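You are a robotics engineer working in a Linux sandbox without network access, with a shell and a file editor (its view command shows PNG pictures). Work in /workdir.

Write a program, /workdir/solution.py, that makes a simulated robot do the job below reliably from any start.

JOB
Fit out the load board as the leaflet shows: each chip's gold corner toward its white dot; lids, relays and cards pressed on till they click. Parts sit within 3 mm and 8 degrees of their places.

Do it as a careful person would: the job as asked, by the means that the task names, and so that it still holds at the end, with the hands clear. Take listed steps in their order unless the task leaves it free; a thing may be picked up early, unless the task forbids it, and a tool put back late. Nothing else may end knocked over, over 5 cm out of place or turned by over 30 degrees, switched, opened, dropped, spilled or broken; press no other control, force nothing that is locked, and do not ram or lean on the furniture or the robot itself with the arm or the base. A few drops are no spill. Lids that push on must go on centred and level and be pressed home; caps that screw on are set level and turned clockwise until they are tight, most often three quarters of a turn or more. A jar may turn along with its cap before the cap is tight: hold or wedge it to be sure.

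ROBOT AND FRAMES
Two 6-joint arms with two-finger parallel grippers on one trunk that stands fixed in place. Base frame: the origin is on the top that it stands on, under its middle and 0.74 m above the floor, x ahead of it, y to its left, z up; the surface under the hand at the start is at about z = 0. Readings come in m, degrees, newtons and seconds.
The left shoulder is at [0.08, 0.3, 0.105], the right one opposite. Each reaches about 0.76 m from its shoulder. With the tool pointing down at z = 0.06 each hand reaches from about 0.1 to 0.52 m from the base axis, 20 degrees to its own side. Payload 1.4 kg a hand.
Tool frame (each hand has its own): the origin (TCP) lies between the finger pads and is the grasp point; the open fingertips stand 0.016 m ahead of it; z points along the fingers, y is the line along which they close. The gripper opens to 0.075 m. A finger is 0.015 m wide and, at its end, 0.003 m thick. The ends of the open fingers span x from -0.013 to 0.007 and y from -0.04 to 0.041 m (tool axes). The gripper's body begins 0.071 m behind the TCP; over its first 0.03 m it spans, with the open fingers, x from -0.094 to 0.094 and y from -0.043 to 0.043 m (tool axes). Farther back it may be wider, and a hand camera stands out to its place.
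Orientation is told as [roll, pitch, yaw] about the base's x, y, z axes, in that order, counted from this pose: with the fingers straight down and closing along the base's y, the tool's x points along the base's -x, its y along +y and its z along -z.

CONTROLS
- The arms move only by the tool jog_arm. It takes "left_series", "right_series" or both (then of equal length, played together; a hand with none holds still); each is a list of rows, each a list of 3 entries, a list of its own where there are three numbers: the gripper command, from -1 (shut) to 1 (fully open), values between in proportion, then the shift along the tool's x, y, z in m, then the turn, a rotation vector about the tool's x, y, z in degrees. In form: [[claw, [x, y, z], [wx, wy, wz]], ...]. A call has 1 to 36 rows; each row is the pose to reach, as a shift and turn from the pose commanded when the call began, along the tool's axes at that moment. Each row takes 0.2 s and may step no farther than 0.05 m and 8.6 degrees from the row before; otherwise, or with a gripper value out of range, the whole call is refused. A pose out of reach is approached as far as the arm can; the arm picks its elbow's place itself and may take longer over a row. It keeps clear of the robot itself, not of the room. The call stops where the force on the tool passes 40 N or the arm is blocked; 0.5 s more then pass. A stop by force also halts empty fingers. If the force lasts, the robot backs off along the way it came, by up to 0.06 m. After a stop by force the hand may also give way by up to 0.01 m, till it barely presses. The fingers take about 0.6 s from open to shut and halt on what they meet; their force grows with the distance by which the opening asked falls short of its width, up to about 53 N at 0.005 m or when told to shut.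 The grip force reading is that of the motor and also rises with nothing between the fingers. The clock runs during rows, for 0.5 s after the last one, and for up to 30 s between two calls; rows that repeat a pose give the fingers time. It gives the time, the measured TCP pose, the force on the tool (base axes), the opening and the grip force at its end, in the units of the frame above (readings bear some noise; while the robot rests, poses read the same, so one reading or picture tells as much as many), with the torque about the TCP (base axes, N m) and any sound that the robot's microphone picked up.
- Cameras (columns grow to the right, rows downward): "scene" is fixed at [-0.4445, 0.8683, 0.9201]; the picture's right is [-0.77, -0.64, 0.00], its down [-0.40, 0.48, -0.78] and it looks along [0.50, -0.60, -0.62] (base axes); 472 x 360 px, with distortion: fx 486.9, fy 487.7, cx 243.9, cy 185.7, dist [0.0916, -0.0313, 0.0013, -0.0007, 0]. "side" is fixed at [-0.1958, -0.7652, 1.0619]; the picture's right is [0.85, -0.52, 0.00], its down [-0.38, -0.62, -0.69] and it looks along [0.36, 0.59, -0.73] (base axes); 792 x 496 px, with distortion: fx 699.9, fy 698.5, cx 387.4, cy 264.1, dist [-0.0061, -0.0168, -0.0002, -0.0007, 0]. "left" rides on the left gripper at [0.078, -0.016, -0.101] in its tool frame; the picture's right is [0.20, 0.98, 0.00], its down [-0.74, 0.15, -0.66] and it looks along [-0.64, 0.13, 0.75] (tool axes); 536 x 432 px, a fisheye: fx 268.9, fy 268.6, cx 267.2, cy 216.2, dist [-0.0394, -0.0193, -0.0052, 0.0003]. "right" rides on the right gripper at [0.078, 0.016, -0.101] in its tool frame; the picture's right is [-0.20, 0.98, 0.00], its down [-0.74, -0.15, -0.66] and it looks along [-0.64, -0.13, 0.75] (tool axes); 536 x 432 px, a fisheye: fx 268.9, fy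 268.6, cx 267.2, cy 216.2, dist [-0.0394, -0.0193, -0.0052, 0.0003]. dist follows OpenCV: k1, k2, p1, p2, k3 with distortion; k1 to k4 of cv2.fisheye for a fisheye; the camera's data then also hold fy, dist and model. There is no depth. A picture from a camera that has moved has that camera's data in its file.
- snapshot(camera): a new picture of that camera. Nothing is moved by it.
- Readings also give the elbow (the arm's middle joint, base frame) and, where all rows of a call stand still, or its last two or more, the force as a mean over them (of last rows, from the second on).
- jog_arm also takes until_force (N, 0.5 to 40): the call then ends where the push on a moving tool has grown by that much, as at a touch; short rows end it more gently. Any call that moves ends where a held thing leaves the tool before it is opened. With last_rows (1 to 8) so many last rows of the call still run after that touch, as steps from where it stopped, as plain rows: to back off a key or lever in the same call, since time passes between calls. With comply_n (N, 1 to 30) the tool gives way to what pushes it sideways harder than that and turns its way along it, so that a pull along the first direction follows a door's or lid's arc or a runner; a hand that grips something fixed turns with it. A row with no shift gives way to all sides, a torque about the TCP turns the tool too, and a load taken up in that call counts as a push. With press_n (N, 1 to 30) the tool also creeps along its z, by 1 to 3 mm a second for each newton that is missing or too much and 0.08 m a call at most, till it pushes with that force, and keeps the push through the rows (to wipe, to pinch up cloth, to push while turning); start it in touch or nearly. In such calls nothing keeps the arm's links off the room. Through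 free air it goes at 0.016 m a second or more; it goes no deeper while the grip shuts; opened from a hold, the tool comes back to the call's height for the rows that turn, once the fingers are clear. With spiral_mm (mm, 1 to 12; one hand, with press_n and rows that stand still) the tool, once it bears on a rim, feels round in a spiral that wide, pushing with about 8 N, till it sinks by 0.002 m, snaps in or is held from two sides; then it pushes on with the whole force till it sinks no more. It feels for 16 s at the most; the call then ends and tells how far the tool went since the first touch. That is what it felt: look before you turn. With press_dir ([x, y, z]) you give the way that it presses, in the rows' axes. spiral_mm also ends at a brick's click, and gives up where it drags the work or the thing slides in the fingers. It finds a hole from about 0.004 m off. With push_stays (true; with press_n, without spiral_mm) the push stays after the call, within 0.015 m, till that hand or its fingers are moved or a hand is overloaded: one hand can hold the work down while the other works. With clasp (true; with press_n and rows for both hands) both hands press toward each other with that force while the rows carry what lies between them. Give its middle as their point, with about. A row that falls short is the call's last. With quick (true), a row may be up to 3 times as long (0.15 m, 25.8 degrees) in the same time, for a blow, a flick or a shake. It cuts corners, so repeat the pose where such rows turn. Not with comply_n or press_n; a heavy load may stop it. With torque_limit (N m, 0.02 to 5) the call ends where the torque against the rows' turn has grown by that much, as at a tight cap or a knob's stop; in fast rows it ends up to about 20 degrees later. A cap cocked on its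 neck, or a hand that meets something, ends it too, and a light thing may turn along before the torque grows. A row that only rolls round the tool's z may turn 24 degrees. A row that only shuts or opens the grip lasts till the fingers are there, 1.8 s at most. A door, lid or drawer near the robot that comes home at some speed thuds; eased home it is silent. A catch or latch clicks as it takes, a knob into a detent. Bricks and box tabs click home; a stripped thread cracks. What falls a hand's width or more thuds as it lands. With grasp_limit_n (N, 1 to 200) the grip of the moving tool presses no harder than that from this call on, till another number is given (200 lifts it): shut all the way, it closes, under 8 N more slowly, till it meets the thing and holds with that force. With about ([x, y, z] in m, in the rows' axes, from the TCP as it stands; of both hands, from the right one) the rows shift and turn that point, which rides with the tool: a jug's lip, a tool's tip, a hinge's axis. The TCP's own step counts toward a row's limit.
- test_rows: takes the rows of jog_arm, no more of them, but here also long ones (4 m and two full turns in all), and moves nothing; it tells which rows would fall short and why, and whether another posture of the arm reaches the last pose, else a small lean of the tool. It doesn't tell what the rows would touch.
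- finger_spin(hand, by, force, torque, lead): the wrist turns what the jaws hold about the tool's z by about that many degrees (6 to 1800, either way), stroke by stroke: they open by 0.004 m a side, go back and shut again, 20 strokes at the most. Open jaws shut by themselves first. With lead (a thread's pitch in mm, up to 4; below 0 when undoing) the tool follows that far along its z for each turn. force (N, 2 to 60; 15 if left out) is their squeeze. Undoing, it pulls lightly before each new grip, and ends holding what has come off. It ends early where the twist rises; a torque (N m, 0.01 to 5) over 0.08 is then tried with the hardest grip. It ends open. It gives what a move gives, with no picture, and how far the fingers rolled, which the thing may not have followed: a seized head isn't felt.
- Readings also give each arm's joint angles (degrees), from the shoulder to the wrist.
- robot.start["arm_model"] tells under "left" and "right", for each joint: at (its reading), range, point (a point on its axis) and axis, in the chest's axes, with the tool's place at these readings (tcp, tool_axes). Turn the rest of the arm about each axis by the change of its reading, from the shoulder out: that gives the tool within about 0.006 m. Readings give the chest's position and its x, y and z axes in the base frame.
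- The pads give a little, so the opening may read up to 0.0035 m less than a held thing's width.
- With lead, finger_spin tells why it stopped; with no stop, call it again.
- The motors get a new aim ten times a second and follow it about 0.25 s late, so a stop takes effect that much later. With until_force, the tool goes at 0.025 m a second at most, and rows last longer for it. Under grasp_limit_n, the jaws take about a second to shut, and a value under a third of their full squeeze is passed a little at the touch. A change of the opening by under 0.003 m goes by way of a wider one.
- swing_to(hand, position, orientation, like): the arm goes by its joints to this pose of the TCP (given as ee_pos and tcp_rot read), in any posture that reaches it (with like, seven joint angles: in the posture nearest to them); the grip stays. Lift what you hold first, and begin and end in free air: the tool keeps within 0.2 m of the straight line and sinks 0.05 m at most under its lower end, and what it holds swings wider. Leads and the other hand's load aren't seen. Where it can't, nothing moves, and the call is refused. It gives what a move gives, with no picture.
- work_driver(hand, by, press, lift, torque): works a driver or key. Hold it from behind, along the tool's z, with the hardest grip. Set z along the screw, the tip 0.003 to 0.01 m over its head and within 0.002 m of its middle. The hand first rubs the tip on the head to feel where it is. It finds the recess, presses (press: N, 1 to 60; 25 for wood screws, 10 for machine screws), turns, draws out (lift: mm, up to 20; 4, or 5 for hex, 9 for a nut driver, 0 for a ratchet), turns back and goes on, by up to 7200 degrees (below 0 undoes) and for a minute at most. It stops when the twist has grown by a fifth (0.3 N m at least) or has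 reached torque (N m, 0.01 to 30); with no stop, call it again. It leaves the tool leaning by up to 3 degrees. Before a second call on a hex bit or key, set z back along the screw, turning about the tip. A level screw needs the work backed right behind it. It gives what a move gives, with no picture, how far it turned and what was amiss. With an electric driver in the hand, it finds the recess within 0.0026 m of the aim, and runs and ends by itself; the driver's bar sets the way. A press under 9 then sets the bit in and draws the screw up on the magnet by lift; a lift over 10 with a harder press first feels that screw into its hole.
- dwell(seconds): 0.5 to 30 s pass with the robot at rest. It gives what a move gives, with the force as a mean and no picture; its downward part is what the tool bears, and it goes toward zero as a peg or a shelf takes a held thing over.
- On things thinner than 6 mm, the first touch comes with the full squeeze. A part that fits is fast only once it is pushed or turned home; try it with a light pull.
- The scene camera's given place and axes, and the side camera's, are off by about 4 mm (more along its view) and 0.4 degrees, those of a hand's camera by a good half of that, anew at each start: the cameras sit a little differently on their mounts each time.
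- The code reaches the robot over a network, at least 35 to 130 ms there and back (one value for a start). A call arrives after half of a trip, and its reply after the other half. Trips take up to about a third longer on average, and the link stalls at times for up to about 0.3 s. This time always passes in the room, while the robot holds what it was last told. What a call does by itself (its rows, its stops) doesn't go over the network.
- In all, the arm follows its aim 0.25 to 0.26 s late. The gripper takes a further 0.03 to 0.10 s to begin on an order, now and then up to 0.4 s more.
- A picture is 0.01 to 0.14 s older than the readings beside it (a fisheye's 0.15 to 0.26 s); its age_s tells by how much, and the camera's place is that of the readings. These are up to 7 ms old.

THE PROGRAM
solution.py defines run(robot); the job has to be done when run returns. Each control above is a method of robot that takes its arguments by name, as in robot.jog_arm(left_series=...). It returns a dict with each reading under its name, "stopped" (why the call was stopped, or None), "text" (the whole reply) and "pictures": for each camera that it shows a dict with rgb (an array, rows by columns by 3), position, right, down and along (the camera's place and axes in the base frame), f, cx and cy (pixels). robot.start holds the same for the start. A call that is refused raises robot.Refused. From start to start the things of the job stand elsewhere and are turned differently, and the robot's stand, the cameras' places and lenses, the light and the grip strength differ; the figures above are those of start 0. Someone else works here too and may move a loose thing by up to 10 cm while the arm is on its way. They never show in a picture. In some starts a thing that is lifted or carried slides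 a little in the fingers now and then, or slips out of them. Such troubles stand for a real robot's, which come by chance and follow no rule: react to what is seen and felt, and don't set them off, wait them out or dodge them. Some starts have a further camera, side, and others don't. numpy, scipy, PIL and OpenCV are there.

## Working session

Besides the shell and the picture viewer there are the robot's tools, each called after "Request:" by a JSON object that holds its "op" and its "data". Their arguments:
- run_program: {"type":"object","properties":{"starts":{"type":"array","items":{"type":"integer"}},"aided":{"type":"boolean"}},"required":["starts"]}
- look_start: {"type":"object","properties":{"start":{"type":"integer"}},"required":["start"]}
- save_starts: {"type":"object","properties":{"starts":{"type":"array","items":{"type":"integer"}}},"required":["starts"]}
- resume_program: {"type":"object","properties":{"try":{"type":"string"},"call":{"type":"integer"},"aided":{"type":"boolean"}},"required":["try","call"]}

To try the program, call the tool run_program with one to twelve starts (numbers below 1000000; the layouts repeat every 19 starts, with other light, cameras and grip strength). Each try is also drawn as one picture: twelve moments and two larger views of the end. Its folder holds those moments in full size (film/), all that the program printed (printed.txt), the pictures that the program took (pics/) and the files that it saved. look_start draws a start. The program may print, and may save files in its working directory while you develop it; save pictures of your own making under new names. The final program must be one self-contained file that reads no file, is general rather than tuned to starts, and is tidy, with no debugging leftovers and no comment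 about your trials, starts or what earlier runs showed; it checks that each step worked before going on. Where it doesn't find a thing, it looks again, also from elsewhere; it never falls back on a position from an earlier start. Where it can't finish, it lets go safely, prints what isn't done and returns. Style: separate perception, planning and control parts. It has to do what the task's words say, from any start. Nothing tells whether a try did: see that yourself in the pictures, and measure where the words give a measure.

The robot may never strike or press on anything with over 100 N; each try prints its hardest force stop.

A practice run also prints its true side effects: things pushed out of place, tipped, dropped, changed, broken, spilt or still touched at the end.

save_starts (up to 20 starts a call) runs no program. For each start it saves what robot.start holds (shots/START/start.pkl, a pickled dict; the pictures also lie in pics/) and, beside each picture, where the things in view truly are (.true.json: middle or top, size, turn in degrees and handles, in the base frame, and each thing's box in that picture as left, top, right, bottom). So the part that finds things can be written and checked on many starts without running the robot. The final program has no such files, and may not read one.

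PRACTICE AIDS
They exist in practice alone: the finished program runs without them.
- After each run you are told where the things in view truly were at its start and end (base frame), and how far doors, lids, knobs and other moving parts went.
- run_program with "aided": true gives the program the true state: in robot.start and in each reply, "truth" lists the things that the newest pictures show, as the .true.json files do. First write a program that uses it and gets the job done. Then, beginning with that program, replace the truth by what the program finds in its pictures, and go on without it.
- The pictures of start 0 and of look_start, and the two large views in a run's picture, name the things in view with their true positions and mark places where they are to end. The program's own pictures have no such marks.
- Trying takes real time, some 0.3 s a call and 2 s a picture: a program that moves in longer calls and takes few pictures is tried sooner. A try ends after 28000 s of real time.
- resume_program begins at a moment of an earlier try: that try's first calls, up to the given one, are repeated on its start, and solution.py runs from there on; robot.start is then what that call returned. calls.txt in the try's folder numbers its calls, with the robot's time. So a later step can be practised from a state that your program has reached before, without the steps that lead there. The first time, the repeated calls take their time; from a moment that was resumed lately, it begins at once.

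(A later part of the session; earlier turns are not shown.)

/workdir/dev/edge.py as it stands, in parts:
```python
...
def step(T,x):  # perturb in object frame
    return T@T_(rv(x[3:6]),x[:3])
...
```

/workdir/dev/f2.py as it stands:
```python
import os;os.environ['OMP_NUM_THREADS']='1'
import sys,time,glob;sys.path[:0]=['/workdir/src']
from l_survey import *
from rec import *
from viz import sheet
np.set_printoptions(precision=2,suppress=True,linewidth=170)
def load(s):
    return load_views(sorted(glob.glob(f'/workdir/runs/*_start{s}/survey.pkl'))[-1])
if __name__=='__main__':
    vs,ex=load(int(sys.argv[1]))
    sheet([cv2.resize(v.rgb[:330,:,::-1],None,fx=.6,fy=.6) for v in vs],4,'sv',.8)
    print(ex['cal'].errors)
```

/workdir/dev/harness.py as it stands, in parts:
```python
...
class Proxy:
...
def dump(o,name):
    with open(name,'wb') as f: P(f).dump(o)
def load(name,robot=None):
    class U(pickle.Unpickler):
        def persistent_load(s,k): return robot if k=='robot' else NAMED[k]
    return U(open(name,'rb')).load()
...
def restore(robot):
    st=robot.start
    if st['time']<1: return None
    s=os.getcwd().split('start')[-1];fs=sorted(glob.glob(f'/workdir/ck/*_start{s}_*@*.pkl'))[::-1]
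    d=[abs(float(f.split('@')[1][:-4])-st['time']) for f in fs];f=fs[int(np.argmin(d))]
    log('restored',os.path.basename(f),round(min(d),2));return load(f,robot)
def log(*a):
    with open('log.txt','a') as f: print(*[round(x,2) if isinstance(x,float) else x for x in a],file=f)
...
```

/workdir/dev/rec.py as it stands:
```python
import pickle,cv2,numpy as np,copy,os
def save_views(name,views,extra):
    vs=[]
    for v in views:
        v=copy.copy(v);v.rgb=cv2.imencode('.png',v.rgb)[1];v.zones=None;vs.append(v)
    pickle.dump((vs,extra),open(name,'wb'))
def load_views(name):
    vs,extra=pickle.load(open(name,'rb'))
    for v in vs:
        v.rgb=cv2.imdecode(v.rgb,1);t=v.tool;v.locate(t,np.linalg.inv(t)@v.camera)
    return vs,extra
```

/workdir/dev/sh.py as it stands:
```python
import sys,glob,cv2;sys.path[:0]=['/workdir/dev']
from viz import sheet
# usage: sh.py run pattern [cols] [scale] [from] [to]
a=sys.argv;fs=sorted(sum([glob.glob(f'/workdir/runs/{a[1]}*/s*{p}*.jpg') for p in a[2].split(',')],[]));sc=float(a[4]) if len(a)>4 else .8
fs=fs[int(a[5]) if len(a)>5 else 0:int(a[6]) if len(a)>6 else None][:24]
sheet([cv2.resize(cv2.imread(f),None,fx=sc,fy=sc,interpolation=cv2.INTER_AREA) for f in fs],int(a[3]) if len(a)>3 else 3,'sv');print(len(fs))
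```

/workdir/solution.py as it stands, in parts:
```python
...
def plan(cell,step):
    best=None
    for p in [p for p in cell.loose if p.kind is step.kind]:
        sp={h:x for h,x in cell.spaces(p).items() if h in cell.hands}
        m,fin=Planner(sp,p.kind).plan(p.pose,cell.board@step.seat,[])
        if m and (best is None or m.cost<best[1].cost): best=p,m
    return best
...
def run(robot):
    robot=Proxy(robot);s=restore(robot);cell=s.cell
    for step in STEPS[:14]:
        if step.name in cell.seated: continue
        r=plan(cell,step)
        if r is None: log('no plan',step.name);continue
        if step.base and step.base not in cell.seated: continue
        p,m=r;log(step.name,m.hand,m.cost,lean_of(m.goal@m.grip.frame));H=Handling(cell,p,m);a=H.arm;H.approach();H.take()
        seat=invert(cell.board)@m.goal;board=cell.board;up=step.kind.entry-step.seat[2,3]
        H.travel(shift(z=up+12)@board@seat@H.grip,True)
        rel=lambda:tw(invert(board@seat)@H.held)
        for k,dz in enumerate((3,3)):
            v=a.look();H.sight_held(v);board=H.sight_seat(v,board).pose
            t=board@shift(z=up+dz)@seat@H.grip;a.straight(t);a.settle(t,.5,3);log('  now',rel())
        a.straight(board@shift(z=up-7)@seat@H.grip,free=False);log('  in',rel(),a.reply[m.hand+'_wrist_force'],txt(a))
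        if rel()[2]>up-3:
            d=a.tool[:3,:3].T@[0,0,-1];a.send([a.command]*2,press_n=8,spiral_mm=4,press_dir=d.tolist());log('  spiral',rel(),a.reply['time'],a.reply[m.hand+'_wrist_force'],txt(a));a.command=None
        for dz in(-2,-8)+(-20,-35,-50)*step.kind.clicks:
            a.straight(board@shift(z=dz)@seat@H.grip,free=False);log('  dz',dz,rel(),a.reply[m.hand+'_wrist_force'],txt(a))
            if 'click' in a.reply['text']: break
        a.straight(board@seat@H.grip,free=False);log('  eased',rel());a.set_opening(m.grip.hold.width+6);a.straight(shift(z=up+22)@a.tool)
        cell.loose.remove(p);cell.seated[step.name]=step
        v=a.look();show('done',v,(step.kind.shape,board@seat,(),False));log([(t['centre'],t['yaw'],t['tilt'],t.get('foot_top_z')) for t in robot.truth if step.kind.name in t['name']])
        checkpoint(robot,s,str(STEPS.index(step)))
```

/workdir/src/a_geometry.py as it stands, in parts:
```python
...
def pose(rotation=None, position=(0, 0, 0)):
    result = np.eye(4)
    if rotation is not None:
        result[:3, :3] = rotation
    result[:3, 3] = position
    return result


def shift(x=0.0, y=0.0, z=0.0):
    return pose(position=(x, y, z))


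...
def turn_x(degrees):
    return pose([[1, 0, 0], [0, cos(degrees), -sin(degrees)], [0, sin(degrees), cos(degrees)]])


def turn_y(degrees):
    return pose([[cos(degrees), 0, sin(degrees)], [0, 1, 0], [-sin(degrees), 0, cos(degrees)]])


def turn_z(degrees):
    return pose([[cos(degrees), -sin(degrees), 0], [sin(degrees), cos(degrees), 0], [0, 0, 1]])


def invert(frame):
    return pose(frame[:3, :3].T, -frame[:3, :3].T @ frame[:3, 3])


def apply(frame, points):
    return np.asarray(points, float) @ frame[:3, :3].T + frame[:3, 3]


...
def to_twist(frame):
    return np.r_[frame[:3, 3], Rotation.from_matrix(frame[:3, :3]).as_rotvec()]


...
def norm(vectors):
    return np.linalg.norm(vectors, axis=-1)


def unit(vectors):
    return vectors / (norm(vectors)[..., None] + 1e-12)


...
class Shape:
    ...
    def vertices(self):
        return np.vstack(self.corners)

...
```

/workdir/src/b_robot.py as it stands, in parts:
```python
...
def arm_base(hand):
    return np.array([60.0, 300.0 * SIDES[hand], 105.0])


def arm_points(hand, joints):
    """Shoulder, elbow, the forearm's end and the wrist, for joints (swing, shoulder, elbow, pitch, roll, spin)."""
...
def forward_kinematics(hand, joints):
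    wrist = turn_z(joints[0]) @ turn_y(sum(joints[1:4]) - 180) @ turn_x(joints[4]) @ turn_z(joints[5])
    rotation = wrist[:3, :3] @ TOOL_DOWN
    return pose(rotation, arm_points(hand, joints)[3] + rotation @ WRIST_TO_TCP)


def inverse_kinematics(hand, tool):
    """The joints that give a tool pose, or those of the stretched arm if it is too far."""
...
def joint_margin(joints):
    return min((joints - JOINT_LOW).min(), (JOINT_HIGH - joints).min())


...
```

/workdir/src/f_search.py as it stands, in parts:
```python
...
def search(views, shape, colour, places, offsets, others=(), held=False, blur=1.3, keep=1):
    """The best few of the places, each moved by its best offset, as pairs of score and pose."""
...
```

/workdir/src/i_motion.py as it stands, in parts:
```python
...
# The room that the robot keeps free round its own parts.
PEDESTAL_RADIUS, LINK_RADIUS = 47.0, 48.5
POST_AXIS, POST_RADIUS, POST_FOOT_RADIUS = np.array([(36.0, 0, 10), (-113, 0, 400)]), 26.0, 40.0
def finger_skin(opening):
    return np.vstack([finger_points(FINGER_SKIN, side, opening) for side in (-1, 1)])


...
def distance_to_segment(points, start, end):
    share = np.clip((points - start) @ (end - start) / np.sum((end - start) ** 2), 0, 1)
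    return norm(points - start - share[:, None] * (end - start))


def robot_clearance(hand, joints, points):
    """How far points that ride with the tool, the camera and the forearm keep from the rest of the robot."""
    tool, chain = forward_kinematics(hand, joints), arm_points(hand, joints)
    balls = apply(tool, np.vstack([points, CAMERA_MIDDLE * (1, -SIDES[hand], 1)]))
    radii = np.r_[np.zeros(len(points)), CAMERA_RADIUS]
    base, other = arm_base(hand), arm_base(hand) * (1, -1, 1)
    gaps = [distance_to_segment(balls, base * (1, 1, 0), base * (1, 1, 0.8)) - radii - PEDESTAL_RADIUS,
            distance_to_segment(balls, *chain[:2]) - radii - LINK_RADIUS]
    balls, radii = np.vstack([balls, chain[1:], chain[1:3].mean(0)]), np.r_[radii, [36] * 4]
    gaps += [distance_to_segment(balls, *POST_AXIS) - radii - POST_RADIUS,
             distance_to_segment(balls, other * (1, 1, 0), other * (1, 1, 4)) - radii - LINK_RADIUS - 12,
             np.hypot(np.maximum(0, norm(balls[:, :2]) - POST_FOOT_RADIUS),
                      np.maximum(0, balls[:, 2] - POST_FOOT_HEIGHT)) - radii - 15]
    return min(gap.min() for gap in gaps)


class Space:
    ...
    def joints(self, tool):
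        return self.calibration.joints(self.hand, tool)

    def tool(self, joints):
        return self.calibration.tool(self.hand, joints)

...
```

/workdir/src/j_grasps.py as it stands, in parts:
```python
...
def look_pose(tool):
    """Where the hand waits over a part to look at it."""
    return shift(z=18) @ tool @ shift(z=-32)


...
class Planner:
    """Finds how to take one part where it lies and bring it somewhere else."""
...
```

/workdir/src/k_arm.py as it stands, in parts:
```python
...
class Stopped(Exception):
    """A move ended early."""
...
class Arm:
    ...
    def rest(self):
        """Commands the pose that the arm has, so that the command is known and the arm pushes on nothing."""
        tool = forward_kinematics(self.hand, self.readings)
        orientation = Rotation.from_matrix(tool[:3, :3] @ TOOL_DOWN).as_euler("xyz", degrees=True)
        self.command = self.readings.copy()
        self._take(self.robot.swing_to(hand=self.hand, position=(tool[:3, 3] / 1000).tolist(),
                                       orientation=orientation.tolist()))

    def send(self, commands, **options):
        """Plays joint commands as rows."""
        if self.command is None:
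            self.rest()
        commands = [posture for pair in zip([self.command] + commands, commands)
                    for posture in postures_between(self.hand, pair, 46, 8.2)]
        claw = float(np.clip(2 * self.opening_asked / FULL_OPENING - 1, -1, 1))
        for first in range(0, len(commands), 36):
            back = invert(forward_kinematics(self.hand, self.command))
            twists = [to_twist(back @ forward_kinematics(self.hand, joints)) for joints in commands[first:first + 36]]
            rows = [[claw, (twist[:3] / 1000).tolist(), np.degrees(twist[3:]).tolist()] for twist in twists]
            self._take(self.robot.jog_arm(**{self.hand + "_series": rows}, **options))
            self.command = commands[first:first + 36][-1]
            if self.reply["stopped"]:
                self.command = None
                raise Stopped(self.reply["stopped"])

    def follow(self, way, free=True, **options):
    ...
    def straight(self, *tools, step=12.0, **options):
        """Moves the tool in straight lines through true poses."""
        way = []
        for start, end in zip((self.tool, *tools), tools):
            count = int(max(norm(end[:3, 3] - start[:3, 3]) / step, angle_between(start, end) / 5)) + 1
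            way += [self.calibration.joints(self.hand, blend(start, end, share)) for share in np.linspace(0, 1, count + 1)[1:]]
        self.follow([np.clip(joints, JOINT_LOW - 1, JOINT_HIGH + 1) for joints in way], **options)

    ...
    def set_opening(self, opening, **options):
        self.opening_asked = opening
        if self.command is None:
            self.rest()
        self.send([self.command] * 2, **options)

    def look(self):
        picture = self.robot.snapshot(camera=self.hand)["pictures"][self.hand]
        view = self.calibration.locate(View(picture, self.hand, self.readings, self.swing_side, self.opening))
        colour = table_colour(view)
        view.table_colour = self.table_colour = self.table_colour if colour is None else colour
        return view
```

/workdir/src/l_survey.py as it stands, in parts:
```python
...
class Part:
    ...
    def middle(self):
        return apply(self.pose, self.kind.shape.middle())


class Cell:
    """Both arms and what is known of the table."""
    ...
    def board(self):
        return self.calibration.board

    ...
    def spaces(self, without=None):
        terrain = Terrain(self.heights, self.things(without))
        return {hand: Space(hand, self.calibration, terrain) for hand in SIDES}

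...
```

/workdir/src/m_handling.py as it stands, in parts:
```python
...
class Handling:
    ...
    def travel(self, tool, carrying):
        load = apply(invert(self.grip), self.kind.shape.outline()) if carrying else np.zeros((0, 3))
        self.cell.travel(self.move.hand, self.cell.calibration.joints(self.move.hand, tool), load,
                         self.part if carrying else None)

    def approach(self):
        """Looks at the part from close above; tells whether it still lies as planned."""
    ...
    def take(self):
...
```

Request:
{"op": "resume_program", "data": {"try": "014_start9", "call": 53, "aided": true}}

```text
start 9: the program crashed; ended at 394 s after 177 calls; force stops 1, the hardest at 41 N; side effects: board lid0 is still touched; picture: runs/017_start9/film.png
truly, at the start (base frame, m): contact block middle [0.421, 0.323, 0.009], turned 132.0 degrees; chip nest middle [0.109, 0.422, 0.007], turned -93.0 degrees; set-up chip middle [0.297, -0.058, 0.025], turned -90.0 degrees; heat sink middle [0.13, 0.04, 0.014], turned 93.0 degrees; contact block middle [0.081, 0.531, 0.009], turned 59.0 degrees; chip nest middle [0.419, 0.488, 0.007], turned 156.0 degrees; set-up chip middle [0.297, -0.106, 0.025], turned 0.0 degrees; heat sink middle [0.031, -0.082, 0.014], turned 100.0 degrees; socket lid middle [0.26, 0.476, 0.005], turned 56.0 degrees; socket lid middle [0.434, 0.213, 0.005], turned -103.0 degrees; orange relay middle [0.395, 0.043, 0.015], turned 92.0 degrees; white relay middle [0.43, 0.029, 0.015], turned 67.0 degrees; orange relay middle [0.409, 0.094, 0.015], turned -136.0 degrees; orange relay middle [0.401, -0.189, 0.008], turned 156.0 degrees; red plug-in card middle [0.142, -0.053, 0.004], turned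 63.0 degrees; yellow plug-in card middle [0.515, -0.077, 0.004], turned -179.0 degrees
truly, at the end (base frame, m): contact block middle [0.264, 0.131, 0.022], turned 90.0 degrees; chip nest middle [0.109, 0.422, 0.007], turned -93.0 degrees; set-up chip middle [0.263, 0.22, 0.033], turned -90.0 degrees; heat sink middle [0.13, 0.04, 0.014], turned 93.0 degrees; contact block middle [0.264, 0.219, 0.022], turned -90.0 degrees; chip nest middle [0.264, 0.219, 0.03], turned 90.0 degrees; set-up chip middle [0.262, 0.134, 0.033], turned -90.0 degrees; heat sink middle [0.031, -0.082, 0.014], turned 100.0 degrees; socket lid middle [0.264, 0.219, 0.042], turned -90.0 degrees; socket lid middle [0.434, 0.213, 0.005], turned -103.0 degrees; orange relay middle [0.395, 0.043, 0.015], turned 92.0 degrees; white relay middle [0.43, 0.029, 0.015], turned 67.0 degrees; orange relay middle [0.409, 0.094, 0.015], turned -136.0 degrees; orange relay middle [0.401, -0.189, 0.008], turned 156.0 degrees; red plug-in card middle [0.142, -0.053, 0.004], turned 63.0 degrees; yellow plug-in card middle [0.515, -0.077, 0.004], turned -179.0 degrees
Traceback (most recent call last):
  File "solution.py", line 29, in run
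    a.straight(board@shift(z=dz)@seat@H.grip,free=False);log('  dz',dz,rel(),a.reply[m.hand+'_wrist_force'],txt(a))
    ~~~~~~~~~~^^^^^^^^^^^^^^^^^^^^^^^^^^^^^^^^^^^^^^^^^^
  File "/workdir/src/k_arm.py", line 120, in straight
    self.follow([np.clip(joints, JOINT_LOW - 1, JOINT_HIGH + 1) for joints in way], **options)
    ~~~~~~~~~~~^^^^^^^^^^^^^^^^^^^^^^^^^^^^^^^^^^^^^^^^^^^^^^^^^^^^^^^^^^^^^^^^^^^^^^^^^^^^^^^
  File "/workdir/src/k_arm.py", line 111, in follow
    self.send(commands + [command], **options)
    ~~~~~~~~~^^^^^^^^^^^^^^^^^^^^^^^^^^^^^^^^^
  File "/workdir/src/k_arm.py", line 96, in send
    raise Stopped(self.reply["stopped"])
k_arm.Stopped: stopped in row 5 (left hand): the force on the tool passed its limit at 41 N (the readings are from after the stop); the commanded pose is now the measured one
```

```bash
cd /workdir; tail -n +17 runs/017_start9/log.txt | grep -v -e '^ down' -e '^ lifted' -e '^ settled' | cut -c1-260; python dev/sh.py 017 'chip.,lid' 4 .6
```

```text
  eased [ 0.41  0.12 -0.15 -0.1  -0.07  0.05]
[([0.421, 0.323, 0.009], 132.0, 0, [0.0, 0.017]), ([0.264, 0.219, 0.022], -90.0, 0, [0.013, 0.03])]
CK 0 call 26 t 165.5
contact block on site 2 left 2.32 22.5
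 approach 2.49 [-0.    0.53  0.24  0.04  0.52 -0.25]
 closed 40.8 [ 1.38 -0.1   1.32 -0.32  0.01 -0.1 ]
  held 0.78 192 [-0.04 -0.28  0.13 -0.04  0.03 -0.06]
  board 0.91 576 [ 0.08  0.16  0.45  0.11  0.06 -0.  ]
  now [-1.08  0.76 31.79  0.21  0.45  0.11]
  held 0.8 192 [-0.03 -0.05 -0.04  0.16 -0.2   0.06]
  board 0.91 541 [ 0.22  0.4  -0.24  0.1   0.03  0.07]
  now [-1.02  0.15 32.57 -0.01  0.18 -0.11]
  in [-0.42  0.4  23.06  0.18  0.17  0.15] [-0.6, -0.3, 0.4] []
  dz -2 [-0.2   0.22  0.11 -0.02 -0.09 -0.03] [0.6, 0.5, 3.3] []
  dz -8 [-0.   -0.74 -0.18 -0.22 -0.09 -0.03] [0.5, 2.3, 8.8] []
  eased [-0.34  0.02  0.3  -0.11  0.   -0.12]
[([0.264, 0.131, 0.022], 90.0, 0, [0.013, 0.03]), ([0.264, 0.219, 0.022], -90.0, 0, [0.013, 0.03])]
CK 1 call 52 t 197.3
chip nest on site 1 left 0.59 7.5
 approach 2.44 [ 0.54  0.21 -0.54 -0.09  0.31 -0.01]
 closed 55.1 [ 0.94  0.49  0.84  0.    0.21 -0.13]
  held 0.74 290 [ 0.35 -0.09 -0.32 -0.06 -0.7  -0.17]
  board 0.86 842 [ 0.03 -0.01 -0.2  -0.03 -0.03 -0.06]
  now [ 0.03  0.44 22.88  0.19 -0.03  0.28]
  held 0.76 290 [-0.04 -0.    0.08  0.09  0.1  -0.01]
  board 0.86 864 [ 0.14 -0.31  0.22 -0.01  0.01  0.14]
  now [ 0.05  0.23 22.9  -0.09 -0.03  0.12]
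  in [ 0.67  0.42 12.61  0.01 -0.03  0.01] [0.2, -0.5, 1.9] []
  dz -2 [ 0.39  0.62 -0.57  0.01 -0.13  0.03] [1.4, 0.2, 4.9] []
  dz -8 [ 0.23  0.18 -0.79 -0.09 -0.03  0.03] [1.1, 0.4, 11.1] []
  eased [ 0.22  0.46 -0.06  0.19 -0.24  0.15]
[([0.109, 0.422, 0.007], -93.0, 0, [0.0, 0.013]), ([0.264, 0.219, 0.03], 90.0, 0, [0.023, 0.036])]
CK 2 call 72 t 226.9
chip nest on site 2 left 0.65 7.5
 approach 2.42 [-0.91 -1.84  0.42 -0.1  -0.4   0.04]
 closed 0.2 [ -0.48   0.76 -45.26   0.35   0.41   0.06]
  held 0.1 299 [ 0.9   0.1   0.72 -0.27  0.47  0.25]
  board 0.66 1094 [-2.53 -0.94  2.12 -0.07  0.06  0.22]
  now [-76.35 290.54  58.19   1.08  -2.77  -3.77]
  held 0.07 300 [ 0.37  0.01  0.32 -0.02  0.75  0.06]
  board 0.62 1047 [-1.48  2.91  1.78  0.84 -1.18  0.63]
  now [-12.94 326.13  58.86  -0.56  -3.78  -4.77]
  in [ 23.34 391.25  66.68  -0.6   -5.61  -5.6 ] [-3.0, -2.8, -1.8] []
  spiral [ 20.58 388.9  -12.69  -0.87  -5.18  -5.69] 280.7 [1.0, 0.9, 0.5] []
  dz -2 [-0.38 -0.19 -3.24 -0.17  0.05 -0.03] [-2.8, 2.3, -1.7] []
  dz -8 [ 0.9   0.81 -7.97  0.32  0.04 -0.02] [0.9, -1.0, 1.7] []
  eased [ 0.64 -1.1  -0.36 -0.07  0.15  0.15]
[([0.109, 0.422, 0.007], -93.0, 0, [0.0, 0.013]), ([0.264, 0.219, 0.03], 90.0, 0, [0.023, 0.036])]
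CK 3 call 105 t 293.8
chip on site 1 left 1.56 7.5
 approach 2.06 [ 0.18 -0.16 -1.25  0.75  0.2   0.54]
 closed 25.9 [ 0.16 -0.03  1.51  0.28  0.01  0.07]
  held 0.83 90 [-0.61 -0.08  0.14 -0.19 -0.26  0.26]
  board 0.87 706 [-0.17  0.24 -0.16  0.22  0.35  0.02]
  now [-0.24  0.12  8.91  0.15 -0.06  0.14]
  held 0.84 91 [ 0.01  0.01  0.06 -0.02 -0.18  0.09]
  board 0.84 676 [ 0.38  0.17  0.38  0.02 -0.17  0.04]
  now [ 0.48  0.64  9.34  0.23 -0.13  0.2 ]
  in [-0.98 -0.12 -0.56 -0.14  0.08 -0.29] [-0.8, -0.4, 2.5] []
  dz -2 [-0.97 -0.22 -0.66 -0.14  0.08 -0.23] [-0.6, -1.5, 2.3] []
  dz -8 [-0.81 -0.15 -1.05 -0.15 -0.02 -0.2 ] [0.0, -2.2, 8.6] []
  eased [-1.07  0.1  -0.19  0.06  0.37 -0.06]
[([0.109, 0.422, 0.007], -93.0, 0, [0.0, 0.013]), ([0.263, 0.22, 0.033], -90.0, 0, [0.03, 0.035]), ([0.264, 0.219, 0.03], 90.0, 0, [0.023, 0.036]), ([0.297, -0.106, 0.025], 0.0, 0, [0.022, 0.027])]
CK 4 call 129 t 325.1
chip on site 2 left 1.9 15.0
 approach 2.14 [ 1.12  0.5  -0.12  0.03 -0.06 -0.74]
 closed 26.0 [ 0.37 -1.09  0.39 -0.05  0.41 -0.15]
  held 0.9 92 [-0.67  0.   -0.18 -0.12  0.05  0.17]
  board 0.9 602 [ 0.08 -0.24  0.22  0.09  0.16 -0.12]
  now [-0.32 -0.82  9.31 -0.26  0.05 -0.27]
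  held 0.87 92 [-0.06  0.04  0.19 -0.03  0.28 -0.01]
  board 0.89 585 [-0.15 -0.32  0.05  0.02 -0.06 -0.07]
  now [ 0.65  0.01 10.13  0.09  0.09  0.11]
  in [-0.01  0.66 -0.13 -0.11 -0.1   0.17] [0.3, 0.6, 2.0] []
  dz -2 [ 0.26  0.12 -1.55 -0.   -0.01 -0.02] [0.8, 0.3, 1.8] []
  dz -8 [ 0.3  -0.09 -1.84 -0.01 -0.1   0.1 ] [0.9, -0.5, 7.6] []
  eased [-1.88  1.17 -0.21  0.3   0.37 -0.05]
[([0.109, 0.422, 0.007], -93.0, 0, [0.0, 0.013]), ([0.263, 0.22, 0.033], -90.0, 0, [0.03, 0.035]), ([0.264, 0.219, 0.03], 90.0, 0, [0.023, 0.036]), ([0.262, 0.134, 0.033], -90.0, 0, [0.03, 0.035])]
CK 5 call 155 t 356.9
socket lid on site 1 left 0.63 0.0
 approach 2.51 [ 0.72  0.31  0.08  0.09 -0.05  0.16]
 closed 55.0 [-0.11  0.05 -0.62  0.01 -0.02  0.39]
  held 0.92 168 [-0.03 -0.07  0.17  0.18 -0.78 -0.25]
  board 0.82 881 [ 0.08 -0.05 -0.35  0.04  0.12 -0.06]
  now [-0.28 -0.14 10.03  0.05  0.09 -0.13]
  held 0.91 168 [ 0.11 -0.01 -0.18  0.04 -0.1  -0.05]
  board 0.82 871 [-0.56  0.03  0.48 -0.07  0.07  0.03]
  now [ 0.15 -0.14  9.75  0.07 -0.08 -0.11]
  in [ 0.48 -0.14  0.58 -0.04 -0.27 -0.01] [0.5, -0.5, 1.6] []
  dz -2 [ 0.68 -0.37  0.48 -0.13 -0.27 -0.  ] [-0.3, -0.1, 4.2] []
  dz -8 [ 0.91  0.06  0.09 -0.04 -0.37  0.04] [0.0, -0.1, 8.9] []
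  dz -20 [ 1.   -0.3  -1.2  -0.14 -0.46 -0.06] [4.6, 0.3, 17.6] ['heard: snap']
  dz -35 [-1.01  0.23 -3.22 -0.04 -0.37  0.04] [3.0, 0.7, 29.2] []
3
```

View /workdir/v/sv.png

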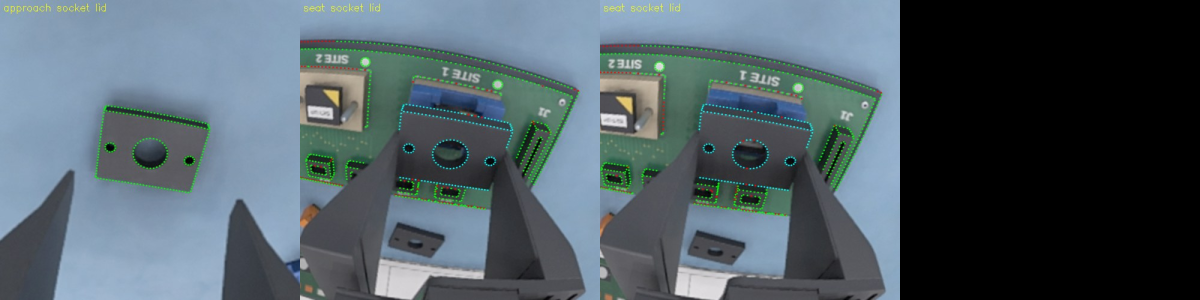

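```bash
cd /workdir; grep -A5 'nest on site 2' runs/017_start9/log.txt; sed -n '124,135p' runs/017_start9/calls.txt; cat > dev/x1.py <<'E'
import sys;sys.path[:0]=['/workdir/dev']
from harness import *
s=load(glob.glob('/workdir/ck/017_start9_2@*')[0]);cell=s.cell;step=STEPS[3]
p=[p for p in cell.loose if p.kind is step.kind][0]
m,fin=Planner(cell.spaces(p),p.kind).plan(p.pose,cell.board@step.seat,[])
for t in(p.pose@m.grip.frame,look_pose(p.pose@m.grip.frame)):
    j=cell.calibration.joints('left',t);print(j,forward_kinematics('left',j)[:3,3],robot_clearance('left',j,np.vstack([BODY_SKIN,finger_skin(72)])))
E
python dev/x1.py; python - <<'E'
s=open('/workdir/solution.py').read()
s=s.replace("H.approach();H.take()","H.approach();t=p.pose@H.grip;a.straight(shift(z=14)@t,t);log(a.reply['text']);return")
open('/workdir/solution.py','w').write(s)
E
```

```text
chip nest on site 2 left 0.65 7.5
 approach 2.42 [-0.91 -1.84  0.42 -0.1  -0.4   0.04]
 down [ -0.2    0.49 -45.15  -0.26   0.19   0.19]
 settled [ -0.11   1.49 -46.11   0.17   0.6   -0.1 ]
 closed 0.2 [ -0.48   0.76 -45.26   0.35   0.41   0.06]
 lifted 0.2
124 226.9 s jog_arm
125 226.9 s snapshot
126 229.2 s jog_arm
127 233.1 s jog_arm
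128 233.1 s snapshot
129 234.2 s jog_arm
130 235.8 s jog_arm
131 237.4 s jog_arm
132 238.8 s jog_arm
133 240.2 s jog_arm
134 241.1 s jog_arm
135 241.1 s snapshot
[ 45.16 -16.07 144.98  57.31   5.5  -50.43] [110.61 421.38  19.54] 11.09738538105114
[ 43.85 -19.54 135.34  70.56   5.36 -49.12] [115.35 420.66  69.26] 14.467316192027056
```

Request:
{"op": "resume_program", "data": {"try": "017_start9", "call": 125, "aided": true}}

```text
start 9: the program ran to its end; ended at 234 s after 4 calls; force stops 0; side effects: none; picture: runs/018_start9/film.png
truly, at the start (base frame, m): contact block middle [0.421, 0.323, 0.009], turned 132.0 degrees; chip nest middle [0.109, 0.422, 0.007], turned -93.0 degrees; set-up chip middle [0.297, -0.058, 0.025], turned -90.0 degrees; heat sink middle [0.13, 0.04, 0.014], turned 93.0 degrees; contact block middle [0.081, 0.531, 0.009], turned 59.0 degrees; chip nest middle [0.419, 0.488, 0.007], turned 156.0 degrees; set-up chip middle [0.297, -0.106, 0.025], turned 0.0 degrees; heat sink middle [0.031, -0.082, 0.014], turned 100.0 degrees; socket lid middle [0.26, 0.476, 0.005], turned 56.0 degrees; socket lid middle [0.434, 0.213, 0.005], turned -103.0 degrees; orange relay middle [0.395, 0.043, 0.015], turned 92.0 degrees; white relay middle [0.43, 0.029, 0.015], turned 67.0 degrees; orange relay middle [0.409, 0.094, 0.015], turned -136.0 degrees; orange relay middle [0.401, -0.189, 0.008], turned 156.0 degrees; red plug-in card middle [0.142, -0.053, 0.004], turned 63.0 degrees; yellow plug-in card middle [0.515, -0.077, 0.004], turned -179.0 degrees
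truly, at the end (base frame, m): contact block middle [0.264, 0.131, 0.022], turned 90.0 degrees; chip nest middle [0.109, 0.422, 0.007], turned -93.0 degrees; set-up chip middle [0.297, -0.058, 0.025], turned -90.0 degrees; heat sink middle [0.13, 0.04, 0.014], turned 93.0 degrees; contact block middle [0.264, 0.219, 0.022], turned -90.0 degrees; chip nest middle [0.264, 0.219, 0.03], turned 90.0 degrees; set-up chip middle [0.297, -0.106, 0.025], turned 0.0 degrees; heat sink middle [0.031, -0.082, 0.014], turned 100.0 degrees; socket lid middle [0.26, 0.476, 0.005], turned 56.0 degrees; socket lid middle [0.434, 0.213, 0.005], turned -103.0 degrees; orange relay middle [0.395, 0.043, 0.015], turned 92.0 degrees; white relay middle [0.43, 0.029, 0.015], turned 67.0 degrees; orange relay middle [0.409, 0.094, 0.015], turned -136.0 degrees; orange relay middle [0.401, -0.189, 0.008], turned 156.0 degrees; red plug-in card middle [0.142, -0.053, 0.004], turned 63.0 degrees; yellow plug-in card middle [0.515, -0.077, 0.004], turned -179.0 degrees
```

```bash
cd /workdir; cat runs/018_start9/log.txt
```

```text
restored 017_start9_2@226.9.pkl 0.3
chip nest on site 2 left 0.65 7.5
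 approach 2.41 [-0.95 -1.8   0.18  0.11 -0.24  0.15]
time: 234.1
left_ee_pos: [0.117, 0.4204, 0.0699]
left_tcp_rot: [-0.9, 8.1, -5.3]
left_wrist_force: [1.9, 1.1, 0.2]
left_moment: [-0.03, -0.06, 0.03]
left_width: 0.072
left_grip_force: 0.1
left_joint angles: [-43.3, -19.6, 0.0, 135.2, 70.5, 95.4, -48.3]
left_elbow: [0.0063, 0.2504, 0.3535]
left hand out of reach, approached as far as the arm can: row 1 (row 1: the arm would meet the robot's body; short by 0.011 m and 0.0 degrees)
right_ee_pos: [0.2286, -0.5459, 0.1531]
right_tcp_rot: [-0.6, -21.8, -55.0]
right_wrist_force: [-0.1, 0.7, -0.4]
right_moment: [0.0, 0.04, -0.03]
right_width: 0.075
right_grip_force: 0.0
right_joint angles: [-55.2, -4.7, 0.0, 102.8, 60.0, 90.5, -0.2]
right_elbow: [0.0585, -0.2982, 0.3675]
left joints allow a turn about the tool's z of: [0.0, -50.0]
chest position: [-0.0001, 0.0001, 0.1047]
chest axes: [[1.0, 0.0, 0.0], [0.0, 1.0, 0.0], [0.0, 0.0, 1.0]]
```

```bash
cd /workdir; cp solution.py dev/exp1.py; cat > solution.py <<'E'
import os;os.environ['OMP_NUM_THREADS']=os.environ['OPENBLAS_NUM_THREADS']='1'
import sys,time,pickle;sys.path[:0]=['/workdir/src','/workdir/dev']
from l_survey import *
def run(robot):
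    cell=Cell(robot);a=cell.arms['left'];h='left'
    a.rest();a.straight(pose(TOOL_DOWN,(290,300,110)))
    rng=np.random.default_rng(2);out=[];t0=time.time()
    for actual,n in((30,220),(70,120)):
      a.set_opening(actual);k=len(out)
      while len(out)<k+n:
        tilt,spin,roll=rng.uniform(-5,35),rng.uniform(-115,115),rng.uniform(-15,15)*(rng.random()<.5);z=rng.uniform(15,50);az=rng.uniform(20,125)*rng.choice([-1,1])
        R=(turn_z(az)@turn_y(tilt)@turn_x(roll)@turn_z(spin))[:3,:3]@TOOL_DOWN
        if rng.random()<.6: tools=[pose(R,(60+r*cos(az),300+r*sin(az),z)) for r in np.linspace(205,69,35)]
        else:
            r=rng.uniform(105,135);tools=[pose(R,(60+r*cos(az),300+r*sin(az),z)) for z in np.linspace(125,15,35)]
        if joint_margin(inverse_kinematics(h,tools[0]))<2: continue
        back=invert(forward_kinematics(h,a.command));tw=[to_twist(back@t) for t in tools]
        try: r=robot.test_rows(left_series=[[2*actual/75-1,(t[:3]/1000).tolist(),np.degrees(t[3:]).tolist()] for t in tw])
        except robot.Refused as e: print(e);continue
        out.append((tools,r['text'],actual))
    pickle.dump(out,open('probe.pkl','wb'));print(len(out),time.time()-t0)
E
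cat > dev/g5.py <<'E'
from f2 import *
import re,pickle
from scipy.optimize import least_squares
D=[]
for tools,t,w in pickle.load(open(glob.glob('/workdir/runs/019_start*/probe.pkl')[0],'rb')):
    m=re.search(r'\(row (\d+): the arm would meet[^;]*; short by ([\d.]+)',t)
    if m and int(m.group(1))>1 and float(m.group(2))<.012:
        d=unit(tools[0][:3,3]-tools[1][:3,3]);T=pose(position=d*1000*float(m.group(2)))@tools[int(m.group(1))-1];D.append(('left',T,w))
D+=[('right',T,w) for T,j,w,c,post in pickle.load(open('probe.pkl','rb')) if w==c and not post]
pre=[]
for h,T,w in D:
    loc=np.vstack([BODY_SKIN,finger_skin(w)]);j=inverse_kinematics(h,T);hp=apply(T,loc);ap=arm_points(h,j)
    other=min(distance_to_segment(hp,*ap[:2]).min()-LINK_RADIUS,distance_to_segment(apply(T,[CAMERA_MIDDLE*(1,-SIDES[h],1)]),*ap[:2]).min()-LINK_RADIUS-17)
    pre.append((abs(hp-arm_base(h)*(1,1,0)),other,h,T,j))
def box(p,x): return norm(np.maximum(0,x[0]-p[:3])).min()-p[3]
r=least_squares(lambda p:[min(box(p,x),x[1]) for x in pre],[36,100,50,10.],loss='soft_l1',f_scale=2);p=r.x;print(p)
G=np.array([(box(p,x),x[1]) for x in pre])
for i in(0,1): g=G[G.argmin(1)==i,i];print(len(g),np.percentile(g,[0,5,25,50,75,95,100]).round(1))
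for x,g in zip(pre,G):
    if abs(g.min())>7: print(x[2],g.round(),x[3][:3,3].round(),x[4].round())
E
```

```text
(no output)
```

Request:
{"op": "run_program", "data": {"starts": [3], "aided": true}}

```text
start 3: the program ran to its end; ended at 26 s after 344 calls; force stops 0; side effects: none; picture: runs/019_start3/film.png
truly, at the start (base frame, m): contact block middle [0.192, 0.487, 0.009], turned -69.0 degrees; chip nest middle [0.416, 0.241, 0.007], turned 147.0 degrees; set-up chip middle [0.297, -0.058, 0.025], turned -90.0 degrees; heat sink middle [0.097, -0.078, 0.014], turned 127.0 degrees; contact block middle [0.431, 0.43, 0.009], turned -41.0 degrees; chip nest middle [0.379, 0.523, 0.007], turned -56.0 degrees; set-up chip middle [0.297, -0.106, 0.025], turned 0.0 degrees; heat sink middle [0.09, 0.008, 0.014], turned 147.0 degrees; socket lid middle [0.416, 0.087, 0.005], turned -59.0 degrees; socket lid middle [0.341, 0.423, 0.005], turned -45.0 degrees; orange relay middle [0.169, 0.103, 0.015], turned -71.0 degrees; white relay middle [0.077, 0.111, 0.015], turned 155.0 degrees; orange relay middle [0.448, 0.025, 0.015], turned -13.0 degrees; orange relay middle [0.22, -0.196, 0.015], turned -171.0 degrees; red plug-in card middle [0.489, -0.104, 0.004], turned -50.0 degrees; yellow plug-in card middle [0.499, -0.235, 0.004], turned -137.0 degrees
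truly, at the end (base frame, m): contact block middle [0.192, 0.487, 0.009], turned -69.0 degrees; chip nest middle [0.416, 0.241, 0.007], turned 147.0 degrees; set-up chip middle [0.297, -0.058, 0.025], turned -90.0 degrees; heat sink middle [0.097, -0.078, 0.014], turned 127.0 degrees; contact block middle [0.431, 0.43, 0.009], turned -41.0 degrees; chip nest middle [0.379, 0.523, 0.007], turned -56.0 degrees; set-up chip middle [0.297, -0.106, 0.025], turned 0.0 degrees; heat sink middle [0.09, 0.008, 0.014], turned 147.0 degrees; socket lid middle [0.416, 0.087, 0.005], turned -59.0 degrees; socket lid middle [0.341, 0.423, 0.005], turned -45.0 degrees; orange relay middle [0.169, 0.103, 0.015], turned -71.0 degrees; white relay middle [0.077, 0.111, 0.015], turned 155.0 degrees; orange relay middle [0.448, 0.025, 0.015], turned -13.0 degrees; orange relay middle [0.22, -0.196, 0.015], turned -171.0 degrees; red plug-in card middle [0.489, -0.104, 0.004], turned -50.0 degrees; yellow plug-in card middle [0.499, -0.235, 0.004], turned -137.0 degrees
340 159.8546006679535
```

```bash
cd /workdir/dev; python g5.py | head -40
```

```text
[161.2  220.02  80.54  -0.  ]
581 [0. 0. 0. 0. 0. 0. 0.]
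376 [-8.  -6.3 -2.8 -1.1 -0.4 -0.1 -0. ]
right [ 0. -7.] [ 194. -300.   33.] [-23. -19. 144.  56.  17.  -5.]
right [ 0. -8.] [ 176. -300.   28.] [-24. -18. 145.  58.  14.  -7.]
right [ 0. -7.] [ 161. -300.   67.] [  3. -10. 132.  75.   2.  16.]
right [ 0. -7.] [ 149. -300.   43.] [  4.   6. 133.  74.   2.  16.]
right [ 0. -8.] [ 170. -300.   55.] [ 17.  -4. 133.  72.  -9.   7.]
right [ 0. -8.] [ 145. -300.   30.] [ 21.  16. 133.  73.  -7.  12.]
right [ 0. -7.] [ 170. -300.   37.] [ 34. -33. 150.  62. -12.  40.]
right [ 0. -7.] [ 173. -300.   34.] [-21. -19. 143.  61.  12.  -7.]
```

```bash
cd /workdir/dev; sed -i 's/^def box(p,x).*/def box(p,x): d=x[0]-p[:3];return (norm(np.maximum(0,d))+np.minimum(0,d.max(1))).min()-p[3]/' g5.py; python g5.py | head -40
```

```text
[127.68 200.34 151.83 -91.99]
174 [-17.3  -7.8  -3.   -0.1   3.3   6.   51.9]
783 [-8.  -5.1 -1.   0.1  1.3  3.6  9.9]
left [8. 8.] [125. 366.  46.] [ 50. -14. 139.  69.   1.  15.]
left [10.  8.] [127. 225.  49.] [-31. -21. 141.  77.   5.  90.]
left [-9. 49.] [ 93. 178.  17.] [-63.   3. 134.  68.   5.  67.]
left [-8. 26.] [ 80. 185.  18.] [-75.  -3. 138.  61.   1.  21.]
left [ 52. 103.] [97. 98. 43.] [-75.   8. 118.  78.   9. 110.]
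left [10. 38.] [117. 199.  39.] [-50.   2. 132.  74.   6.  60.]
left [-8. 49.] [107. 186.  26.] [-72.   7. 130.  72. -10. -59.]
left [-9. 32.] [ 84. 415.  20.] [ 71.  13. 130.  70.  -4. -36.]
left [ 8. 17.] [134. 248.  41.] [-53.  -2. 137.  78.  -5. -74.]
left [-9. 12.] [ 16. 399.  33.] [112.  -5. 137.  66.   5.  15.]
left [-9. 46.] [ 22. 419.  15.] [102.  -3. 137.  68. -10. -81.]
left [-7.  6.] [ 86. 400.  40.] [ 80.   9. 130.  74.  -9. -24.]
left [ 8. 34.] [109. 177.  43.] [-49.   0. 132.  70.  -5.  40.]
left [-10.  -2.] [ 56. 421.  32.] [ 83.   2. 133.  67.   3. -12.]
left [22.  9.] [166. 257.  19.] [-19. -23. 147.  58. -13. -44.]
left [-17.   3.] [ 99. 364.  28.] [ 49.  -3. 141.  69.  -5. -36.]
left [10. 35.] [116. 190.  39.] [-46.  12. 127.  76.  -1.  48.]
right [-10.  12.] [ 112. -300.   22.] [ -5.  14. 140.  70.  -3. -19.]
right [-14.   3.] [ 109. -300.   19.] [ -6.   3. 144.  67.  -3. -18.]
right [56. -7.] [ 194. -300.   33.] [-23. -19. 144.  56.  17.  -5.]
right [40. -8.] [ 176. -300.   28.] [-24. -18. 145.  58.  14.  -7.]
right [42. -7.] [ 161. -300.   67.] [  3. -10. 132.  75.   2.  16.]
right [108.   8.] [ 223. -300.   17.] [ 18.  -9. 140.  50. -22. -15.]
right [8. 9.] [ 145. -300.   37.] [-25.  12. 134.  75.   5. -31.]
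right [-7. -0.] [ 119. -300.   22.] [-10. -12. 147.  66.  -2. -22.]
right [28. -7.] [ 149. -300.   43.] [  4.   6. 133.  74.   2.  16.]
right [57. -8.] [ 170. -300.   55.] [ 17.  -4. 133.  72.  -9.   7.]
right [27. -8.] [ 145. -300.   30.] [ 21.  16. 133.  73.  -7.  12.]
right [31. -7.] [ 170. -300.   37.] [ 34. -33. 150.  62. -12.  40.]
right [76. 10.] [ 188. -300.   28.] [ 16. -17. 143.  58. -18. -24.]
right [41.  8.] [ 165. -300.   18.] [ -9. -25. 149.  57.  -0. -22.]
right [51. -7.] [ 173. -300.   34.] [-21. -19. 143.  61.  12.  -7.]
```

```bash
cd /workdir/dev; cat >> g5.py <<'E'
print('----')
p=np.array([36,100,52,0.]);R=[]
for x,(h,T,w) in zip(pre,D):
    d=x[0]-p[:3];s=norm(np.maximum(0,d))+np.minimum(0,d.max(1));i=s.argmin();loc=np.vstack([BODY_SKIN,finger_skin(w)])[i]
    if x[1]>9 and s[i]<30: R.append(np.r_[s[i],d[i],loc[0],abs(loc[1])-w/2,loc[2]])
R=np.array(R)
for ax in range(3):
    Q=R[R[:,1:4].argmax(1)==ax]
    for lo,hi in((10,17),(-5,10),(-30,-5),(-80,-30)):
        q=Q[(Q[:,6]>lo)&(Q[:,6]<=hi)]
        if len(q): print(ax,lo,hi,len(q),np.percentile(q[:,0],[0,25,50,75,100]).round(),np.median(q[:,4:],0))
E
python g5.py | sed -n '/----/,$p'
```

```text
----
0 10 17 36 [-11.  -2.  -0.   4.  10.] [ 6.5  3.  16. ]
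0 -5 10 7 [-1.  0.  3.  7. 10.] [-11.96   4.64  -4.  ]
0 -30 -5 3 [4. 5. 6. 6. 7.] [-30.84   7.6  -12.  ]
0 -80 -30 5 [3. 5. 5. 7. 8.] [  6.5   15.09 -30.  ]
1 10 17 33 [-4.  1.  9. 12. 14.] [ 6.5  3.  16. ]
1 -5 10 8 [-0.  1.  4.  7. 13.] [ 4.6   6.29 -4.  ]
1 -30 -5 5 [ 0.  2. 12. 12. 12.] [  6.5   10.93 -20.  ]
1 -80 -30 10 [ 3.  6. 10. 13. 15.] [  6.5   15.09 -30.  ]
2 10 17 8 [6. 7. 7. 7. 9.] [ 0.5  1.9 16. ]
2 -5 10 2 [2. 3. 3. 3. 3.] [-17.97   5.14   3.  ]
2 -30 -5 2 [8. 8. 8. 9. 9.] [-37.71  10.93 -20.  ]
2 -80 -30 3 [1. 3. 6. 7. 9.] [ -2.69  15.09 -30.  ]
```

```bash
cd /workdir; python - <<'E'
s=open('src/i_motion.py').read()
s=s.replace('''PEDESTAL_RADIUS, LINK_RADIUS = 47.0, 48.5''','''ARM_FOOT, LINK_RADIUS = np.array([42.0, 112, 60]), 48.5''')
s=s.replace('''    base, other = arm_base(hand), arm_base(hand) * (1, -1, 1)
    gaps = [distance_to_segment(balls, base * (1, 1, 0), base * (1, 1, 0.8)) - radii - PEDESTAL_RADIUS,
            distance_to_segment(balls, *chain[:2]) - radii - LINK_RADIUS]
''','''    base, other = arm_base(hand), arm_base(hand) * (1, -1, 1)
    gaps = [distance_to_segment(balls, *chain[:2]) - radii - LINK_RADIUS]
    gaps += [(abs(balls - middle * (1, 1, 0)) - ARM_FOOT).max(1) - radii for middle in (base, other)]
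''')
open('src/i_motion.py','w').write(s)
s=open('src/k_arm.py').read()
s=s.replace('''            if self.reply["stopped"]:
                self.command = None
                raise Stopped(self.reply["stopped"])
''','''            if self.reply["stopped"] or "out of reach" in self.reply["text"]:
                self.command = None
                raise Stopped(self.reply["stopped"] or "out of reach")
''')
open('src/k_arm.py','w').write(s)
E
cat > solution.py <<'E'
import sys;sys.path[:0]=['/workdir/dev']
from harness import *
def txt(a): return [l for l in a.reply['text'].split('\n') if not l.startswith(('left','right','chest','time'))]
def run(robot):
    robot=Proxy(robot);s=restore(robot);cell=s.cell;a=cell.arms['left']
    for xy,loc,push,d,tilt in(((421,160),(14,0,9),10,(0,50,0),0),((176,98),(0,0,41),10,(-10,50,0),0),((338,319),(0,0,17),6,(-10,-50,0),-30),((301,426),(0,19,13),14,(0,50,0),20)):
        p=min(cell.loose,key=lambda p:norm(p.middle[:2]-xy));log(p.kind.name,p.middle)
        top=apply(p.pose,loc);top[2]=apply(p.pose,p.kind.shape.vertices())[:,2].max()
        t=pose(position=top)@turn_y(tilt)@pose(TOOL_DOWN)@shift(-(-2 if tilt==0 else 5 if tilt>0 else -8),0,-16)
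        a.set_opening(0);cell.travel('left',cell.calibration.joints('left',shift(z=40)@t));a.look()
        log([(u['centre'],u['yaw']) for u in robot.truth if p.kind.name.split()[-1] in u['name']])
        a.straight(shift(z=2)@t);a.straight(shift(z=-push)@t,free=False);log(' pressed',a.tool[:3,3]-t[:3,3],a.reply['left_wrist_force'])
        a.straight(pose(position=d)@shift(z=-push)@t,free=False,step=6);log(' dragged',a.tool[:3,3]-t[:3,3],a.reply['left_wrist_force'],txt(a))
        a.straight(shift(z=40)@a.tool);a.look()
        log([(u['centre'],u['yaw']) for u in robot.truth if p.kind.name.split()[-1] in u['name']])
E
```

```text
(no output)
```

Request:
{"op": "resume_program", "data": {"try": "014_start0", "call": 52, "aided": true}}

```text
start 0: the program ran to its end; ended at 162 s after 33 calls; force stops 0; side effects: none; picture: runs/020_start0/film.png
truly, at the start (base frame, m): contact block middle [0.338, 0.319, 0.009], turned 77.0 degrees; chip nest middle [0.203, 0.335, 0.007], turned 176.0 degrees; set-up chip middle [0.297, -0.158, 0.025], turned -90.0 degrees; heat sink middle [0.4, 0.066, 0.014], turned -156.0 degrees; contact block middle [0.415, 0.371, 0.009], turned -126.0 degrees; chip nest middle [0.301, 0.426, 0.007], turned -47.0 degrees; set-up chip middle [0.297, -0.206, 0.025], turned 0.0 degrees; heat sink middle [0.48, -0.26, 0.014], turned 57.0 degrees; socket lid middle [0.533, 0.397, 0.005], turned 100.0 degrees; socket lid middle [0.421, 0.16, 0.005], turned 45.0 degrees; orange relay middle [0.397, 0.003, 0.015], turned 2.0 degrees; white relay middle [0.444, -0.178, 0.015], turned 2.0 degrees; orange relay middle [0.137, -0.187, 0.015], turned -104.0 degrees; orange relay middle [0.566, -0.146, 0.015],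 turned -38.0 degrees; red plug-in card middle [0.153, -0.292, 0.004], turned 37.0 degrees; yellow plug-in card middle [0.176, 0.098, 0.004], turned -149.0 degrees
truly, at the end (base frame, m): contact block middle [0.353, 0.319, 0.009], turned 77.0 degrees; chip nest middle [0.203, 0.335, 0.007], turned 176.0 degrees; set-up chip middle [0.297, -0.158, 0.025], turned -90.0 degrees; heat sink middle [0.4, 0.066, 0.014], turned -156.0 degrees; contact block middle [0.415, 0.371, 0.009], turned -126.0 degrees; chip nest middle [0.29, 0.47, 0.007], turned -48.0 degrees; set-up chip middle [0.297, -0.206, 0.025], turned 0.0 degrees; heat sink middle [0.48, -0.26, 0.014], turned 57.0 degrees; socket lid middle [0.533, 0.397, 0.005], turned 100.0 degrees; socket lid middle [0.422, 0.199, 0.005], turned 45.0 degrees; orange relay middle [0.397, 0.003, 0.015], turned 2.0 degrees; white relay middle [0.444, -0.178, 0.015], turned 2.0 degrees; orange relay middle [0.137, -0.187, 0.015], turned -104.0 degrees; red plug-in card middle [0.153, -0.292, 0.004], turned 37.0 degrees; yellow plug-in card middle [0.175, 0.128, 0.004], turned -150.0 degrees; guide bush middle [0.269, -0.513, 0.028], turned -90.0 degrees
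```

```bash
cd /workdir; cat runs/020_start0/log.txt
```

```text
restored 014_start0_survey@109.5.pkl 0.4
socket lid [415.77 158.27   4.9 ]
[([0.533, 0.397, 0.005], 100.0), ([0.421, 0.16, 0.005], 45.0)]
 pressed [-0.54  0.2  -1.36] [-1.8, 1.4, 5.8]
 dragged [ 0.2  41.67 -0.85] [3.0, -2.1, 5.3] []
[([0.533, 0.397, 0.005], 100.0), ([0.422, 0.199, 0.005], 45.0)]
yellow card [169.4  98.2   5.2]
[([0.153, -0.292, 0.004], 37.0), ([0.176, 0.098, 0.004], -149.0)]
 pressed [-1.79  0.27 -2.08] [0.2, -0.5, 8.5]
 dragged [-4.71 35.13 -1.91] [0.3, -3.2, 4.2] []
[([0.153, -0.292, 0.004], 37.0), ([0.175, 0.128, 0.004], -150.0)]
contact block [332.95 316.57   9.78]
[([0.338, 0.319, 0.009], 77.0), ([0.415, 0.371, 0.009], -126.0)]
 pressed [10.94  0.95  3.32] [-2.4, 1.0, 6.9]
 dragged [ -8.78 -50.66  -3.92] [-0.7, 1.4, 0.5] []
[([0.353, 0.319, 0.009], 77.0), ([0.415, 0.371, 0.009], -126.0)]
chip nest [295.41 423.74   6.37]
[([0.203, 0.335, 0.007], 176.0), ([0.301, 0.426, 0.007], -47.0)]
 pressed [-3.72  0.49 -0.16] [2.8, 0.6, 8.0]
 dragged [-8.27 45.73 -0.77] [-2.5, -3.9, 5.5] []
[([0.203, 0.335, 0.007], 176.0), ([0.29, 0.47, 0.007], -48.0)]
```

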